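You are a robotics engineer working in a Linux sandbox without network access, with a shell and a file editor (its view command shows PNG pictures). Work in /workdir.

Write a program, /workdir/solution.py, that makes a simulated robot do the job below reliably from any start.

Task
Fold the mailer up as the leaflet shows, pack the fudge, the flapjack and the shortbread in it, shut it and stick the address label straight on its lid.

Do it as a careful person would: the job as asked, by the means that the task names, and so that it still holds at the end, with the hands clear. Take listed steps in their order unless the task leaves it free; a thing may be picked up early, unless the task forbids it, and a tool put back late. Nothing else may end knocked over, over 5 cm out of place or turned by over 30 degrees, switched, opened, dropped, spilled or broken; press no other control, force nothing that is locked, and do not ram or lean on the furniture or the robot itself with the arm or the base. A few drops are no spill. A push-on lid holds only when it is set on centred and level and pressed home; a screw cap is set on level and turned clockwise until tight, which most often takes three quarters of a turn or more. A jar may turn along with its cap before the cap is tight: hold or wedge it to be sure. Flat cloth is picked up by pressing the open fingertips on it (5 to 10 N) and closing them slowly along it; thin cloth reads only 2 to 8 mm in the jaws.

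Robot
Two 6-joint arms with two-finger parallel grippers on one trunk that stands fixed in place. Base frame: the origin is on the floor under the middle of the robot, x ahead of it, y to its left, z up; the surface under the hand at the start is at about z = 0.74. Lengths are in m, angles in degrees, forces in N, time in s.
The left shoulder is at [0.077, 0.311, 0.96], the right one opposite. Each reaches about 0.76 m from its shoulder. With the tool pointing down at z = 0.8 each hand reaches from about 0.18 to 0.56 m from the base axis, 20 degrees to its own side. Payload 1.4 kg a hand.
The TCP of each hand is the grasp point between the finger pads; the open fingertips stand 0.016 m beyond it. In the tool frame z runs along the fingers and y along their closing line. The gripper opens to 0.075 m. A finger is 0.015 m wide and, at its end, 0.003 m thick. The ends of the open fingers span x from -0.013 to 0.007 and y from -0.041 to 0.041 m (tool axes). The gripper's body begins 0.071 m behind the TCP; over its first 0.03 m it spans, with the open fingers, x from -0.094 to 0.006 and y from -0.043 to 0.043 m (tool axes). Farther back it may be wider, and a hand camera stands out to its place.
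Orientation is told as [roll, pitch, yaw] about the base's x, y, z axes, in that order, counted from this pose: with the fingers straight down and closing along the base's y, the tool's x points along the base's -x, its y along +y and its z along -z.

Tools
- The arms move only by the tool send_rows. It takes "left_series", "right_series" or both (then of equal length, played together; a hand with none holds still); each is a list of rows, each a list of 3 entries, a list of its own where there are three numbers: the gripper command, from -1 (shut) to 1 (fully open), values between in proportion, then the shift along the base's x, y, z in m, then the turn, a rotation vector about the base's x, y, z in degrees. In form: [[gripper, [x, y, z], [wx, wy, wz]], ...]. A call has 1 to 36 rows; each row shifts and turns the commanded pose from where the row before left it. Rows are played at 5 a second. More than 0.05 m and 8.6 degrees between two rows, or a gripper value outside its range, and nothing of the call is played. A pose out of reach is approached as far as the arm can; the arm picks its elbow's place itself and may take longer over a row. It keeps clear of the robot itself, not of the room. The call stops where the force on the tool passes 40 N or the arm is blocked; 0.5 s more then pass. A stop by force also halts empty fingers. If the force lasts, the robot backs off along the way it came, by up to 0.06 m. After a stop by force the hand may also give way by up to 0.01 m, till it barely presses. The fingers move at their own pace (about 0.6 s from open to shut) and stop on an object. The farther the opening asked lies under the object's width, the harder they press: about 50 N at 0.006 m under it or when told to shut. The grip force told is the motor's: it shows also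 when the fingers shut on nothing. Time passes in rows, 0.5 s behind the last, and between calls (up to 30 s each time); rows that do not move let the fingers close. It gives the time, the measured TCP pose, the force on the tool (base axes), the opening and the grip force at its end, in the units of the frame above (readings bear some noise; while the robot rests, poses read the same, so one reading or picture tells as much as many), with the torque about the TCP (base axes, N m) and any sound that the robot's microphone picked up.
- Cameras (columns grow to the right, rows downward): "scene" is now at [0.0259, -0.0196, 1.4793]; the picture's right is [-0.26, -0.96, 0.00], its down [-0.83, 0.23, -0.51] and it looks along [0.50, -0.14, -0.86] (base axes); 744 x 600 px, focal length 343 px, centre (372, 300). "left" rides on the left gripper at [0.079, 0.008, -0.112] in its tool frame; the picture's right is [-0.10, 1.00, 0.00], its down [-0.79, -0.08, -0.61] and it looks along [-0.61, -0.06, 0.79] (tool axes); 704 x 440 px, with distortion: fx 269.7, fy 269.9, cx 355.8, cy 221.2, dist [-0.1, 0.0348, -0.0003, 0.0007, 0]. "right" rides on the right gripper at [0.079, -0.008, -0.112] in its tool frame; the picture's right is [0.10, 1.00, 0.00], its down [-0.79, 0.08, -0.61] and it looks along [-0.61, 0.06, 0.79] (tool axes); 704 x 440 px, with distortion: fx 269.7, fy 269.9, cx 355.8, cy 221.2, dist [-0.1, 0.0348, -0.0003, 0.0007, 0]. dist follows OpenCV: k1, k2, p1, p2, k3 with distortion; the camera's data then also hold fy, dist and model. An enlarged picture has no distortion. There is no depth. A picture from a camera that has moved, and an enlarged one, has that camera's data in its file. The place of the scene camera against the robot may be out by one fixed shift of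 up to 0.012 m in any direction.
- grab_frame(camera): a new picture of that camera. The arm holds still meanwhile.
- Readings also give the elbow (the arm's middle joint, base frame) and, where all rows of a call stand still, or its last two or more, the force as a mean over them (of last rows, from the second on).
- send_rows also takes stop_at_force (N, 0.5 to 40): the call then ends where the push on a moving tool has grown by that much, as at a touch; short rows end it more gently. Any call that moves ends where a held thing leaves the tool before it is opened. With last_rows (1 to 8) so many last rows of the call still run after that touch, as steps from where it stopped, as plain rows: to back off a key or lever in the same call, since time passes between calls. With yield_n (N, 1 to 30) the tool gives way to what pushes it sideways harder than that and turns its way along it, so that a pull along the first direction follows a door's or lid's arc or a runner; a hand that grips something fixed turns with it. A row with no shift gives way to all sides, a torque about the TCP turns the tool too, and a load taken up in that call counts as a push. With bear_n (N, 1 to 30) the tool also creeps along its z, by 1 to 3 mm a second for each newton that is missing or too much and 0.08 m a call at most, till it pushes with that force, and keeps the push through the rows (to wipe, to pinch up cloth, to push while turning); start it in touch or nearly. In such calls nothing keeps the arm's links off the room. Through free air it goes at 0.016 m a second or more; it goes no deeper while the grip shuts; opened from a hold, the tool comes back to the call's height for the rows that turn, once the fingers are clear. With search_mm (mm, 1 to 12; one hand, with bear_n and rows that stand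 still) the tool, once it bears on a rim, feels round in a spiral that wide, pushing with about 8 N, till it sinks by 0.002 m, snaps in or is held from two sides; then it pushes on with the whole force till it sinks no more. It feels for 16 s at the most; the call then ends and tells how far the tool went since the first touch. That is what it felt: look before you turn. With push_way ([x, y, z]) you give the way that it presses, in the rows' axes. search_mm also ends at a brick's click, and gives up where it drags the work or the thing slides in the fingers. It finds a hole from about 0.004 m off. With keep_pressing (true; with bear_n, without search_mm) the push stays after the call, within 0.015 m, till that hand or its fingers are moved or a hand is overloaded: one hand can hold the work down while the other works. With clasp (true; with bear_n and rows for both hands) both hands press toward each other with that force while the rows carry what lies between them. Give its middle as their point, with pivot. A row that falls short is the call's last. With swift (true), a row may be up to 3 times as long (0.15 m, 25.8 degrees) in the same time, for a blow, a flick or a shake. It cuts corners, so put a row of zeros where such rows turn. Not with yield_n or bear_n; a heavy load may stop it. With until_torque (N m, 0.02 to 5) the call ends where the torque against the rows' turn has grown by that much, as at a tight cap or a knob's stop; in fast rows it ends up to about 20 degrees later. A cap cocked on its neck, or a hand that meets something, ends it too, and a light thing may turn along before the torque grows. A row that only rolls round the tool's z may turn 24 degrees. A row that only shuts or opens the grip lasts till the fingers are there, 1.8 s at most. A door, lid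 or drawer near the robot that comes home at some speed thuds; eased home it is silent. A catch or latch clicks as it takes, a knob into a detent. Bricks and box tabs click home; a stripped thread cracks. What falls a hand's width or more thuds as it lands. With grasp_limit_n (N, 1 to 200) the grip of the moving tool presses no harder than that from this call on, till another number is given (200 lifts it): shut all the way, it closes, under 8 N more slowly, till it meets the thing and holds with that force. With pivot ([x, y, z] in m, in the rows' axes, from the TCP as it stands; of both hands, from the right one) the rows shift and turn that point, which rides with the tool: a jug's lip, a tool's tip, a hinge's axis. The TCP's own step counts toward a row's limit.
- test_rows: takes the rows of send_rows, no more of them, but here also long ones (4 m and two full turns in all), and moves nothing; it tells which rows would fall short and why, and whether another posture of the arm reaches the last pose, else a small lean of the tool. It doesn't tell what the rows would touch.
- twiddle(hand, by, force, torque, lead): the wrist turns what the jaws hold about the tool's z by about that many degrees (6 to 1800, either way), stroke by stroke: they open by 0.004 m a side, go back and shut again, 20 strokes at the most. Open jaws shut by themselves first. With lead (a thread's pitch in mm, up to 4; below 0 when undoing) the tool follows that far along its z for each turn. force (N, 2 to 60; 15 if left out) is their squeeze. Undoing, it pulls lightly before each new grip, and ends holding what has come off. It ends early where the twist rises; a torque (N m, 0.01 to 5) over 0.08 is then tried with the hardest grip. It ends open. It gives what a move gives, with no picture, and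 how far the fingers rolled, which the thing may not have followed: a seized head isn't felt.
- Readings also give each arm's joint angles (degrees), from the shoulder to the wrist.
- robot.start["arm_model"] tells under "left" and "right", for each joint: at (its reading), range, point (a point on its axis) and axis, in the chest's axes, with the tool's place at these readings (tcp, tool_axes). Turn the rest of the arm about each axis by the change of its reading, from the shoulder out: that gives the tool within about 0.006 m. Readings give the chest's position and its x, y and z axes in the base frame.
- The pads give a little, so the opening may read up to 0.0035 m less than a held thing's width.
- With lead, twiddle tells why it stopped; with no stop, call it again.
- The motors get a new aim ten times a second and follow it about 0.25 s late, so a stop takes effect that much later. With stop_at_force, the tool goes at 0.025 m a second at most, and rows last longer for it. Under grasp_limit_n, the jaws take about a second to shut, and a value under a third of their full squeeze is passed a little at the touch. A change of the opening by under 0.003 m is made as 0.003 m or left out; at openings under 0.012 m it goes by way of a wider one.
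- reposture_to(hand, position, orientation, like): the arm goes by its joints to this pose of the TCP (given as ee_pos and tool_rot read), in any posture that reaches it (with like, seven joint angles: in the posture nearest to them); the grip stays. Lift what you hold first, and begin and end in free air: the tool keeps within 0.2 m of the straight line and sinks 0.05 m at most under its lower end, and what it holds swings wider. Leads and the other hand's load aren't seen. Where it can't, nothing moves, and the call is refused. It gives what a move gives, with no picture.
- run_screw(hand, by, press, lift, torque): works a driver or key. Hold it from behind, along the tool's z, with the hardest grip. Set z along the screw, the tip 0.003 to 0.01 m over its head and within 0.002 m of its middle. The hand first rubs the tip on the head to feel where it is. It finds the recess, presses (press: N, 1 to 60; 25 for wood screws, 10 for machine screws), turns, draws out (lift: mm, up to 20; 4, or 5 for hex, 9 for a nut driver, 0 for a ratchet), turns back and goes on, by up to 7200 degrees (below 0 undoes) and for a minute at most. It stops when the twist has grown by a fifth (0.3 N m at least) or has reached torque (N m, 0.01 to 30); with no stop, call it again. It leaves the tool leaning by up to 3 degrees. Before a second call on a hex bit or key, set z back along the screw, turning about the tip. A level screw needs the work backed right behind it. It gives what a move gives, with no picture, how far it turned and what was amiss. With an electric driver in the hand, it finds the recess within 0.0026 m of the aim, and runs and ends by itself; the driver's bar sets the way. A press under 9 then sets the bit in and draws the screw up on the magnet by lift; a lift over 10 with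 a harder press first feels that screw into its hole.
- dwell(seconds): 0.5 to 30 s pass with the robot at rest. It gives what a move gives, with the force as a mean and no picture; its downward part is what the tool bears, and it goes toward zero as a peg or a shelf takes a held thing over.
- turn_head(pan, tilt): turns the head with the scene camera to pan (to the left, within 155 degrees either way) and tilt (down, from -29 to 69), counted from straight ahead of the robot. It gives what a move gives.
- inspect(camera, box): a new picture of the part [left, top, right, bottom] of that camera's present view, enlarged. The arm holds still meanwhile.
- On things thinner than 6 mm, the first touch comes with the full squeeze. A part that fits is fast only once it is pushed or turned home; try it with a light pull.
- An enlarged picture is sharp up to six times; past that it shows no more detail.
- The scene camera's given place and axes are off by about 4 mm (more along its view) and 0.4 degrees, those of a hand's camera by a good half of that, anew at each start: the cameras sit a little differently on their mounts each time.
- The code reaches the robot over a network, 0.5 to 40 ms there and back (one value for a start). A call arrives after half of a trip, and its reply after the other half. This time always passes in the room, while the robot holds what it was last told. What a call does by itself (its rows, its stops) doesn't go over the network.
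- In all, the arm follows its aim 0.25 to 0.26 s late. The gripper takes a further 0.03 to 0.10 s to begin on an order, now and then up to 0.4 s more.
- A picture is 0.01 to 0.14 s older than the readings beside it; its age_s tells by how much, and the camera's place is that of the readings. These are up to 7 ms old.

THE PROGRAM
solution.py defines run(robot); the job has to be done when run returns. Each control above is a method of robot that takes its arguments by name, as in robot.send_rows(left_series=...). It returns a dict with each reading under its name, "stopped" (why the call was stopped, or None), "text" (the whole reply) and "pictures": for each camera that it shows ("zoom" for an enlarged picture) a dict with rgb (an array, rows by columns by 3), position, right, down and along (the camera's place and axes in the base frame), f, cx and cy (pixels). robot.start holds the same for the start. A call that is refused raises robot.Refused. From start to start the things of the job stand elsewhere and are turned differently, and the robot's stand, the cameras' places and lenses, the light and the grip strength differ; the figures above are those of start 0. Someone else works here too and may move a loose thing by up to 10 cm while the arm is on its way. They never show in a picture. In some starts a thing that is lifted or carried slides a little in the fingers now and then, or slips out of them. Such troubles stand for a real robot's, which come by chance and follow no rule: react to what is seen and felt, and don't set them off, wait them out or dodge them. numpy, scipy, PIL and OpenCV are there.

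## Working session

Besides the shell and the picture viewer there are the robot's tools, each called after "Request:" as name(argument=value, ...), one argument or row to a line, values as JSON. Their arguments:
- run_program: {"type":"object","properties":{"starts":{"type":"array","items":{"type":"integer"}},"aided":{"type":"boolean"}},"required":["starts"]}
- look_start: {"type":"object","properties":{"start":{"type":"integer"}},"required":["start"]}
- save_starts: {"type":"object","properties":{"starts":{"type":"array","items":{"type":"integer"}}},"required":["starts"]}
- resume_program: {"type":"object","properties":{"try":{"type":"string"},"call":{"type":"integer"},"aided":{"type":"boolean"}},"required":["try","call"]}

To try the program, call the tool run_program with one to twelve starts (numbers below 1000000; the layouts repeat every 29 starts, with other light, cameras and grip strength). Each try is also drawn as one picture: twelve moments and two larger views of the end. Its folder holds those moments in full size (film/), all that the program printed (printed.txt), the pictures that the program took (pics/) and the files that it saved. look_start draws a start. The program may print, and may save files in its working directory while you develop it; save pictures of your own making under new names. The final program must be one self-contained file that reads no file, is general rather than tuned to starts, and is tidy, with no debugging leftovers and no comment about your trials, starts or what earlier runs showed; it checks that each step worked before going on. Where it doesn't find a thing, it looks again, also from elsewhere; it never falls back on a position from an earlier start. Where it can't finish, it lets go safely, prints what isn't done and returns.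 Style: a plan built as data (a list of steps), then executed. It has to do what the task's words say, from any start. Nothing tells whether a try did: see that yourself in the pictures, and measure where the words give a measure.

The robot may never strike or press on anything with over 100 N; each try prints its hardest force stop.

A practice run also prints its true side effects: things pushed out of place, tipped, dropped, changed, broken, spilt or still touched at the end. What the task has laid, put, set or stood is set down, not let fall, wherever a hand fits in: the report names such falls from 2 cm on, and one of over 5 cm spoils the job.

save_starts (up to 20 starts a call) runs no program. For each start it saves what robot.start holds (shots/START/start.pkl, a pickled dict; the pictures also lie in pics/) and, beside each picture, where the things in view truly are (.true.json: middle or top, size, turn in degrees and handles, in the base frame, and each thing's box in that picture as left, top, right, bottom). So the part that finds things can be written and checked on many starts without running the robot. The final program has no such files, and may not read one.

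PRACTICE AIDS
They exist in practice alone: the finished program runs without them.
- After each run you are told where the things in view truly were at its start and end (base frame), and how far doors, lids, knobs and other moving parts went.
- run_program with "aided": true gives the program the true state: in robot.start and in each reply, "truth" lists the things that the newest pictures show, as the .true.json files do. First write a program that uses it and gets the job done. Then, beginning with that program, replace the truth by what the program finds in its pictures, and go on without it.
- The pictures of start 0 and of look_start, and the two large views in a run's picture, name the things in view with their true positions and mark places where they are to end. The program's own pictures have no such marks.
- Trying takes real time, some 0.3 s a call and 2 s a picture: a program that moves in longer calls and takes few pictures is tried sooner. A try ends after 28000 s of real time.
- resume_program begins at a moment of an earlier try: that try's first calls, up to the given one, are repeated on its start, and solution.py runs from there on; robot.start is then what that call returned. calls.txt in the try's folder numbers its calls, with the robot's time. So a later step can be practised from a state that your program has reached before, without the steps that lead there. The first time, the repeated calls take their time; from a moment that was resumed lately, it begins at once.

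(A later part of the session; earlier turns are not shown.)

```bash
cd /workdir && ls && wc -l src/*.py e.py solution.py && cat e.py
```

```text
chk.py
d.py
dry.py
e.py
e2.py
fitarm.py
fitbody.py
geo.py
kin.py
lay.py
lay2.py
lg
lg2
lib0.py
lib1.py
mk
mock.py
mont.py
ops.py
pics
rect.py
runs
shots
solution.py
spheres.npy
src
st.py
start0
t1.py
t10.py
t11.py
t12.py
t2.py
t3.py
t4.py
t5.py
t6.py
t7.py
t8.py
t9.py
tail.py
vis.py
vt.py
   192 src/a_arm.py
   306 src/b_vis.py
   209 src/c_rig.py
   458 src/d_job.py
    83 src/dev.py
     5 e.py
  1255 solution.py
  2508 total
GRIP=12
def main(g):
    g.box['lid']=91.
    g.take_label()
    g.save('label')
```

```bash
cd /workdir && cat src/a_arm.py src/c_rig.py
```

```text
"""Folds a roll-end mailer, packs three sweets in it, shuts it and labels it.

Lengths are in mm, angles in degrees, forces in N. The mailer's own frame has its origin under the
middle of its base, X to the right, Y toward the lid and Z up.
"""
import copy
import re
from collections import namedtuple

import cv2
import numpy as np
from scipy.spatial.transform import Rotation

X, Y, Z = np.eye(3)
SIDE = {'left': -1, 'right': 1}
OTHER = {'left': 'right', 'right': 'left'}


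class Trouble(Exception):
    """A step did not work."""


def V(*values):
    return np.array(values, float)


def sin(degrees):
    return np.sin(np.radians(degrees))


def cos(degrees):
    return np.cos(np.radians(degrees))


def atan(y, x):
    return np.degrees(np.arctan2(y, x))


def norm(v):
    return float(np.linalg.norm(v))


def unit(v):
    return np.asarray(v, float) / norm(v)


def cross(a, b):
    return V(a[1] * b[2] - a[2] * b[1], a[2] * b[0] - a[0] * b[2], a[0] * b[1] - a[1] * b[0])


def spin(axis, degrees):
    k = np.array([[0, -axis[2], axis[1]], [axis[2], 0, -axis[0]], [-axis[1], axis[0], 0]])
    return np.eye(3) + sin(degrees) * k + (1 - cos(degrees)) * k @ k


def Rw(vector):
    return Rotation.from_rotvec(vector, degrees=True).as_matrix()


def wof(R):
    return Rotation.from_matrix(R).as_rotvec(degrees=True)


def axes(z, x):
    """Tool axes with the fingers along z and the hand's camera toward x."""
    z = unit(z)
    x = unit(x - z * (x @ z))
    return np.c_[x, cross(z, x), z]


# ---------------------------------------------------------------- the arms
UPPER_ARM, FOREARM, WRIST, HAND, HAND_OFFSET = 264, 252.2, 73.9, 166.1, 44.7
JOINT_RANGE = np.array([[-148, 173], [-88, 118], [2, 175], [-87, 87], [3, 177], [-117, 117]])
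SERVO = V(80, 80, 80, 20, 10, 10) * 1e3 * np.pi / 180      # N mm for each degree of lag
GEARS = V(40, 40, 40, 2.5, 2.5, 2.5) * 1e3                 # N mm for each degree that the motors do not read
TIP = V(-2, 0, 16)
OPEN = 75


def arm_shape(hand, p, R):
    """Joint angles, spare reach, and a point and an axis for each joint, with the TCP at p."""
    s, z = SIDE[hand], R[:, 2]
    root, knuckle = V(60, -300 * s, 960), p - z * HAND - R[:, 0] * HAND_OFFSET
    pan = atan(knuckle[1] - root[1], knuckle[0] - root[0])
    ahead, left = V(cos(pan), sin(pan), 0), V(-sin(pan), cos(pan), 0)
    u = unit(z - left * (z @ left))
    shoulder, wrist = root + 20 * ahead, knuckle - u * WRIST
    r, height = (wrist - shoulder) @ ahead, wrist[2] - shoulder[2]
    spare = UPPER_ARM + FOREARM - np.hypot(r, height)
    span = min(np.hypot(r, height), UPPER_ARM + FOREARM - 1e-3)
    rise = atan(height, r) + np.degrees(np.arccos(np.clip((UPPER_ARM ** 2 + span ** 2 - FOREARM ** 2) / (2 * UPPER_ARM * span), -1, 1)))
    elbow = shoulder + UPPER_ARM * (ahead * cos(rise) + Z * sin(rise))
    dip = atan(elbow[2] - wrist[2], (wrist - elbow) @ ahead)
    k = cross(u, left)
    joints = V(s * pan, 90 - rise, 13.8 + rise + dip, atan(-u[2], u @ ahead) - dip - 13.76,
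               90 - s * np.degrees(np.arcsin(np.clip(z @ left, -1, 1))), s * atan(R[:, 0] @ cross(k, z), -R[:, 0] @ k))
    return joints, spare, np.array([root, shoulder, elbow, wrist, knuckle, knuckle]), np.array([Z, left, left, left, k, z])


def jacobian(hand, p, R, point):
    """Shift of the point and turn of the tool for a degree of each joint."""
    _, _, points, directions = arm_shape(hand, p, R)
    return np.r_[np.cross(directions, point - points).T * np.pi / 180, directions.T]


def bent(hand, p, R, change):
    """The pose after each joint has turned by so many degrees."""
    _, _, points, directions = arm_shape(hand, p, R)
    for point, direction, angle in reversed(list(zip(points, directions, change))):
        turn = spin(direction, angle)
        p, R = point + turn @ (p - point), turn @ R
    return p, R


class Aim(namedtuple('Aim', 'point R width at force', defaults=(0, TIP, np.zeros(3)))):
    """The tool's point `at` is to lie at `point`, with axes R and that opening, and to push with `force`."""

    def tcp(self):
        return self.point - self.R @ self.at

    def about(self, at):
        return self._replace(point=self.tcp() + self.R @ at, at=at)

    def moved(self, by, **changes):
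        return self._replace(point=self.point + by, **changes)

    def toward(self, other, u):
        start = self.about(other.at)
        return Aim(start.point + u * (other.point - start.point), Rw(u * wof(other.R @ self.R.T)) @ self.R,
                   self.width + u * (other.width - self.width), other.at, self.force + u * (other.force - self.force))


class Arm:
    """Keeps apart where a hand truly is, what its motors read and what they are told."""

    def __init__(self, hand, reading):
        self.hand = hand
        self.offsets, self.mount, self.trim = np.zeros(6), np.zeros(6), np.zeros(6)
        self.aim = Aim(np.zeros(3), np.eye(3), reading[hand + '_gripper_width'] * 1e3)
        self.take(reading)
        self.restart()

    def take(self, reading):
        turn = Rotation.from_euler('xyz', reading[self.hand + '_tool_rot'], degrees=True).as_matrix()
        self.read = np.array(reading[self.hand + '_ee_pos']) * 1e3, turn @ np.diag([-1., 1, -1])
        self.width = reading[self.hand + '_gripper_width'] * 1e3
        self.force = np.array(reading[self.hand + '_force'])

    def restart(self):
        self.told, self.trim = self.read, np.zeros(6)
        self.aim = self.aim._replace(force=np.zeros(3))
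        self.aim = self.now()

    def torques(self, aim):
        return jacobian(self.hand, aim.tcp(), aim.R, aim.point)[:3].T @ aim.force * 180 / np.pi

    def now(self, at=None):
        """Where the hand truly is."""
        at = self.aim.at if at is None else at
        load = self.torques(self.aim) / GEARS if self.aim.force.any() else 0
        p, R = bent(self.hand, *self.read, self.offsets - load)
        return self.aim._replace(point=p + R @ at, R=R, at=at)

    def order(self, aim):
        """The pose to tell the motors, so that the hand truly meets the aim and pushes as it says; the wrist may give up a few degrees."""
        s = SIDE[self.hand]
        p, R = bent(self.hand, aim.tcp(), aim.R, self.trim - self.offsets + self.torques(aim) * (1 / SERVO + 1 / GEARS))
        for _ in range(3):
            joints = arm_shape(self.hand, p, R)[0]
            over = np.clip(np.clip(joints, *JOINT_RANGE.T) - joints, -4, 4) * V(0, 0, 0, 1, -s, s)
            if over.any():
                eased = bent(self.hand, p, R, over)[1]
                p, R = p + (R - eased) @ aim.at, eased
        return p, R

    def between(self, a, b, u):
        """The aim part of the way from a to b. Wide turns go as the joints would, which keeps the wrist in its range."""
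        aim, s = a.toward(b, u), SIDE[self.hand]
        if u < 1 and norm(wof(b.R @ a.R.T)) > 35:
            change = arm_shape(self.hand, b.tcp(), b.R)[0] - arm_shape(self.hand, a.tcp(), a.R)[0]
            return aim._replace(R=bent(self.hand, a.tcp(), a.R, u * change * V(s, 1, 1, 1, -s, s))[1])
        return aim

    def miss(self):
        now = self.now()
        return np.r_[self.aim.point - now.point, wof(self.aim.R @ now.R.T)]

    def retrim(self):
        J = jacobian(self.hand, self.aim.tcp(), self.aim.R, self.aim.point) * V(1, 1, 1, 3, 3, 3)[:, None]
        self.trim = np.clip(self.trim + .8 * np.linalg.solve(J.T @ J + .2 * np.eye(6), J.T @ (self.miss() * V(1, 1, 1, 3, 3, 3))), -4, 4)


class Frame:
    """The frame of a panel of the mailer: as the mailer's own while all lies flat, and folded along with the panel."""

    def __init__(self, box, panel='base'):
        self.R, middle = (each[NAMES.index(panel)] for each in place_panels(box))
        self.origin = middle - self.R[:, 2] * CARD / 2

    def out(self, aim):
        return aim._replace(point=self.origin + self.R @ aim.point, R=self.R @ aim.R, force=self.R @ aim.force)

    def into(self, aim):
        return aim._replace(point=(aim.point - self.origin) @ self.R, R=self.R.T @ aim.R, force=aim.force @ self.R)


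ROOM = Frame(dict(FLAT, x=0, y=0, yaw=-90))
# Hand poses for calibration: distance ahead, distance aside, height, lean aside, lean ahead, roll.
LOOKOUTS = ((410, 110, 145, 40, 10, 235), (340, 155, 125, 35, -20, 215), (420, 130, 130, -10, -10, 190),
            (385, 185, 130, 40, 10, 100), (310, 150, 145, 10, -25, 65))


class Rig:
    """Moves the hands and keeps track of the mailer."""

    def __init__(self, robot):
        self.robot = robot
        self.arm = {hand: Arm(hand, robot.start) for hand in SIDE}
        self.box, self.overview, self.scene_shift, self.grips = None, None, np.zeros(6), {}

    @property
    def frame(self):
        return Frame(dict(self.box, z=0, roll=0, pitch=0))

    def on(self, panel, aim, **changes):
        """An aim at the flat blank, carried along with that panel."""
        return self.frame.into(Frame(dict(self.box, **changes), panel).out(aim))

    def aim(self, hand):
        return self.frame.into(self.arm[hand].aim)

    def now(self, hand, at=None):
        return self.frame.into(self.arm[hand].now(at))

    def reaches(self, hand, aim):
        joints, spare, _, _ = arm_shape(hand, *self.arm[hand].order(self.frame.out(aim)))
        return spare > 3 and (joints > JOINT_RANGE[:, 0] + 1).all() and (joints < JOINT_RANGE[:, 1] - 1).all()

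    def take(self, reply):
        for arm in self.arm.values():
            arm.take(reply)
        return reply

    def move(self, paths, frame=None, step=35, turn=7, rest=0, **options):
        """Leads each hand through its aims, both in time with each other; step and turn are the most for one row."""
        frame = frame or self.frame
        aims = {hand: [self.arm[hand].aim] for hand in paths}
        for k in range(max(map(len, paths.values()))):
            legs = {hand: (aims[hand][-1], frame.out(path[min(k, len(path) - 1)])) for hand, path in paths.items()}
            count = int(np.ceil(max(max(norm(b.point - a.about(b.at).point) / step, norm(wof(b.R @ a.R.T)) / turn, .1) for a, b in legs.values())))
            for hand, (a, b) in legs.items():
                aims[hand] += [self.arm[hand].between(a, b, (j + 1) / count) for j in range(count)]
        queue = [dict(zip(aims, now)) for now in zip(*aims.values())][1:]
        queue += queue[-1:] * rest
        while queue:
            rows, done = self.rows(queue)
            reply = self.take(self.robot.send_rows(**{hand + '_series': [row[hand] for row in rows] for hand in queue[0]}, **options))
            stop = reply['stopped'] or ('out of reach' in reply['text'] and 'out of reach')
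            if stop:
                row = re.search(r'row (\d+)', reply['text'])
                done = done[:int(row.group(1)) if row else 1]
            for hand, arm in self.arm.items():
                arm.aim = queue[done[-1]].get(hand, arm.aim)
                arm.told = arm.read if stop else arm.order(arm.aim) if hand in queue[0] else arm.told
            queue = queue[done[-1] + 1:]
            if stop and 'left the tool' not in stop:
                for arm in self.arm.values():
                    arm.restart()
                raise Trouble('the arm was stopped: ' + stop)

    def rows(self, queue):
        """The rows of one call that lead through the first aims of the queue, and the aim that each row leads to."""
        told, rows, done = {hand: self.arm[hand].told for hand in queue[0]}, [], []
        for k, aims in enumerate(queue):
            goal = {hand: self.arm[hand].order(aim) for hand, aim in aims.items()}
            steps = {hand: (goal[hand][0] - told[hand][0], wof(goal[hand][1] @ told[hand][1].T)) for hand in aims}
            parts = int(max(max(norm(shift) / 49, norm(swing) / 8.5) for shift, swing in steps.values())) + 1
            if len(rows) + parts > 36:
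                break
            rows += [{hand: [float(np.clip(aims[hand].width / OPEN * 2 - 1, -1, 1)), (shift / parts / 1e3).tolist(), (swing / parts).tolist()]
                      for hand, (shift, swing) in steps.items()}] * parts
            done += [k] * parts
            told = goal
        return rows, done

    def settle(self, *hands, within=1.5):
        """Takes out what the hands hang short of their aims."""
        for _ in range(3):
            off = [hand for hand in hands if norm(self.arm[hand].miss() * V(1, 1, 1, 2, 2, 2)) > within]
            if not off:
                return
            for hand in off:
                self.arm[hand].retrim()
            self.move({hand: [ROOM.into(self.arm[hand].aim)] for hand in off}, ROOM, rest=1)

    def insist(self, hand, way, within=3, most=8):
        """Pushes harder, or less hard, along that way till the hand is level with its aim."""
        extra = 0
        for _ in range(4):
            short = (self.aim(hand).point - self.now(hand).point) @ way
            more = np.clip(extra + short * (.25 + .25 * way[2] ** 2), -most, most) - extra
            if abs(short) < within or abs(more) < .3:
                break
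            extra += more
            self.move({hand: [self.aim(hand)._replace(force=self.aim(hand).force + more * way)]}, rest=1)
        return abs(short) < within

    def attach(self, hand, panel):
        """Notes where the jaws have shut on an upright panel, and that the panel now lies between them."""
        held = Frame(self.box, panel)
        normal, now = held.R[:, 2] * V(1, 1, 0), self.arm[hand].now()
        self.shift(normal * (held.into(now).point[2] - CARD / 2) / (normal @ normal) @ self.frame.R)
        self.grips[hand] = panel, Frame(self.box, panel).into(now._replace(R=self.arm[hand].aim.R))

    def carry(self, hand, **changes):
        return self.on(*self.grips[hand], **changes)

    def shift(self, by):
        self.box['x'], self.box['y'] = (self.frame.origin + self.frame.R @ by)[:2]

    def park(self, *hands):
        hands = hands or SIDE
        for hand in hands:
            self.arm[hand].trim = np.zeros(6)
        self.move({hand: [Aim(V(SIDE[hand] * 360, 290, 210), axes(-Z, V(SIDE[hand], -1, 0)))] for hand in hands}, ROOM)

    # ------------------------------------------------------------ looking
    def scene(self):
        self.overview = self.robot.grab_frame(camera='scene')['pictures']['scene']
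        view = View(self.overview)
        view.move(self.scene_shift)
        return view

    def zoom(self, centre, radius):
        """An enlarged scene picture round that place of the base frame."""
        wide = View(self.overview)
        u, v = wide.project(centre)
        half = min(wide.f[0] * radius / ((centre - wide.eye) @ wide.R[2]), 290)
        u, v = np.clip(u, half * 1.24, wide.rgb.shape[1] - half * 1.24), np.clip(v, half, wide.rgb.shape[0] - half)
        view = View(self.robot.inspect(camera='scene', box=[int(u - half * 1.24), int(v - half), int(u + half * 1.24), int(v + half)])['pictures']['zoom'])
        view.move(self.scene_shift)
        return view

    def hand_view(self, hand, corrected=True):
        view, arm = View(self.robot.grab_frame(camera=hand)['pictures'][hand]), self.arm[hand]
        if corrected:
            (p, R), now = arm.read, arm.now(np.zeros(3))
            view.eye = now.point + now.R @ ((view.eye - p) @ R + arm.mount[:3])
            view.R = view.R @ R @ Rw(arm.mount[3:]).T @ now.R.T
        return view

    def find_blank(self, **slack):
        box = search_blank(self.scene())
        view = self.zoom(Frame(box).out(Aim(V(0, 80, 0), np.eye(3))).point, 290)
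        box, shift, share, _ = fit(view, box, dict(x=20, y=20, yaw=4, **slack), (12, 8, 5, 3, 1.5, 1.2))
        if share < .45:
            raise Trouble('the flat mailer is not to be seen')
        self.box, self.scene_shift = box, self.scene_shift + shift

    def look(self, guesses=({},), **slack):
        """Brings the mailer's place and the named angles up to date from the scene camera, by the guess that fits best."""
        view = self.zoom(self.frame.origin + self.frame.R @ V(0, 40, 70), 250)
        fits = [fit(view, dict(self.box, **guess), {'x': 10, 'y': 10, 'yaw': 3, **slack}, (12, 8, 5, 3, 1.5, 1.2)) for guess in guesses]
        self.box, _, share, doubt = max(fits, key=lambda each: each[2])
        return share

    def wait(self, seconds):
        self.take(self.robot.dwell(seconds=seconds))

    def calibrate(self):
        """Learns each joint's reading error, and where the cameras sit, from hand pictures of the flat mailer."""
        weights, lines, values = V(1, 1, 1, 5, 5, 5), [], []
        centre = V(self.box['x'], self.box['y'], TABLE)
        for ahead, aside, height, lean, pitch, roll in LOOKOUTS:
            self.move({hand: [Aim(V(s * aside - .7 * self.box['y'], ahead, height),
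                                  spin(Y, s * lean) @ spin(X, -pitch) @ axes(-Z, V(s * sin(roll), cos(roll), 0)), at=np.zeros(3))]
                       for hand, s in SIDE.items()}, ROOM, rest=1)
            for k, hand in enumerate(SIDE):
                view, (p, R) = self.hand_view(hand, False), self.arm[hand].read
                _, shift, share, doubt = fit(view, self.box, dict(ex=10, ey=10, ez=8, wx=4, wy=4, wz=4), (24, 16, 10, 10, 6, 6, 3, 3, 1.5, 1.2))
                if share > .42 and max(doubt.values()) < 2.5:
                    line = np.zeros((6, 27))
                    line[:, 12 * k:12 * k + 12] = np.c_[jacobian(hand, p, R, view.eye), np.kron(np.eye(2), R)]
                    line[:, 24:] = -np.c_[np.r_[X, 0, 0, 0], np.r_[Y, 0, 0, 0], np.r_[cross(Z, view.eye - centre) * np.pi / 180, Z]]
                    lines.append(line * weights[:, None])
                    values.append(shift * weights)
        A, b = np.array(lines), np.array(values)
        spread = np.r_[np.tile([.6, .6, .6, 3, 3, 3, 2.5, 2.5, 2.5, .25, .25, .25], 2), 10, 10, .4]
        if min(A[:, 0, 0].astype(bool).sum(), A[:, 0, 12].astype(bool).sum()) < 4:
            raise Trouble('the hand cameras did not see the mailer')
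        x = np.linalg.solve(np.einsum('nij,nik->jk', A, A) + np.diag(spread ** -2.), np.einsum('nij,ni->j', A, b))
        if np.sqrt(np.mean((A @ x - b) ** 2)) > 1.6:
            raise Trouble('the hand pictures do not agree')
        for k, arm in enumerate(self.arm.values()):
            arm.offsets, arm.mount = x[12 * k:12 * k + 6], x[12 * k + 6:12 * k + 12]
            arm.aim = arm.now()
        eye = View(self.overview).eye + self.scene_shift[:3]
        self.scene_shift += np.r_[V(*x[24:26], 0) + cross(Z, eye - centre) * np.radians(x[26]), 0, 0, x[26]]
        self.box.update(x=self.box['x'] + x[24], y=self.box['y'] + x[25], yaw=self.box['yaw'] + x[26])
```

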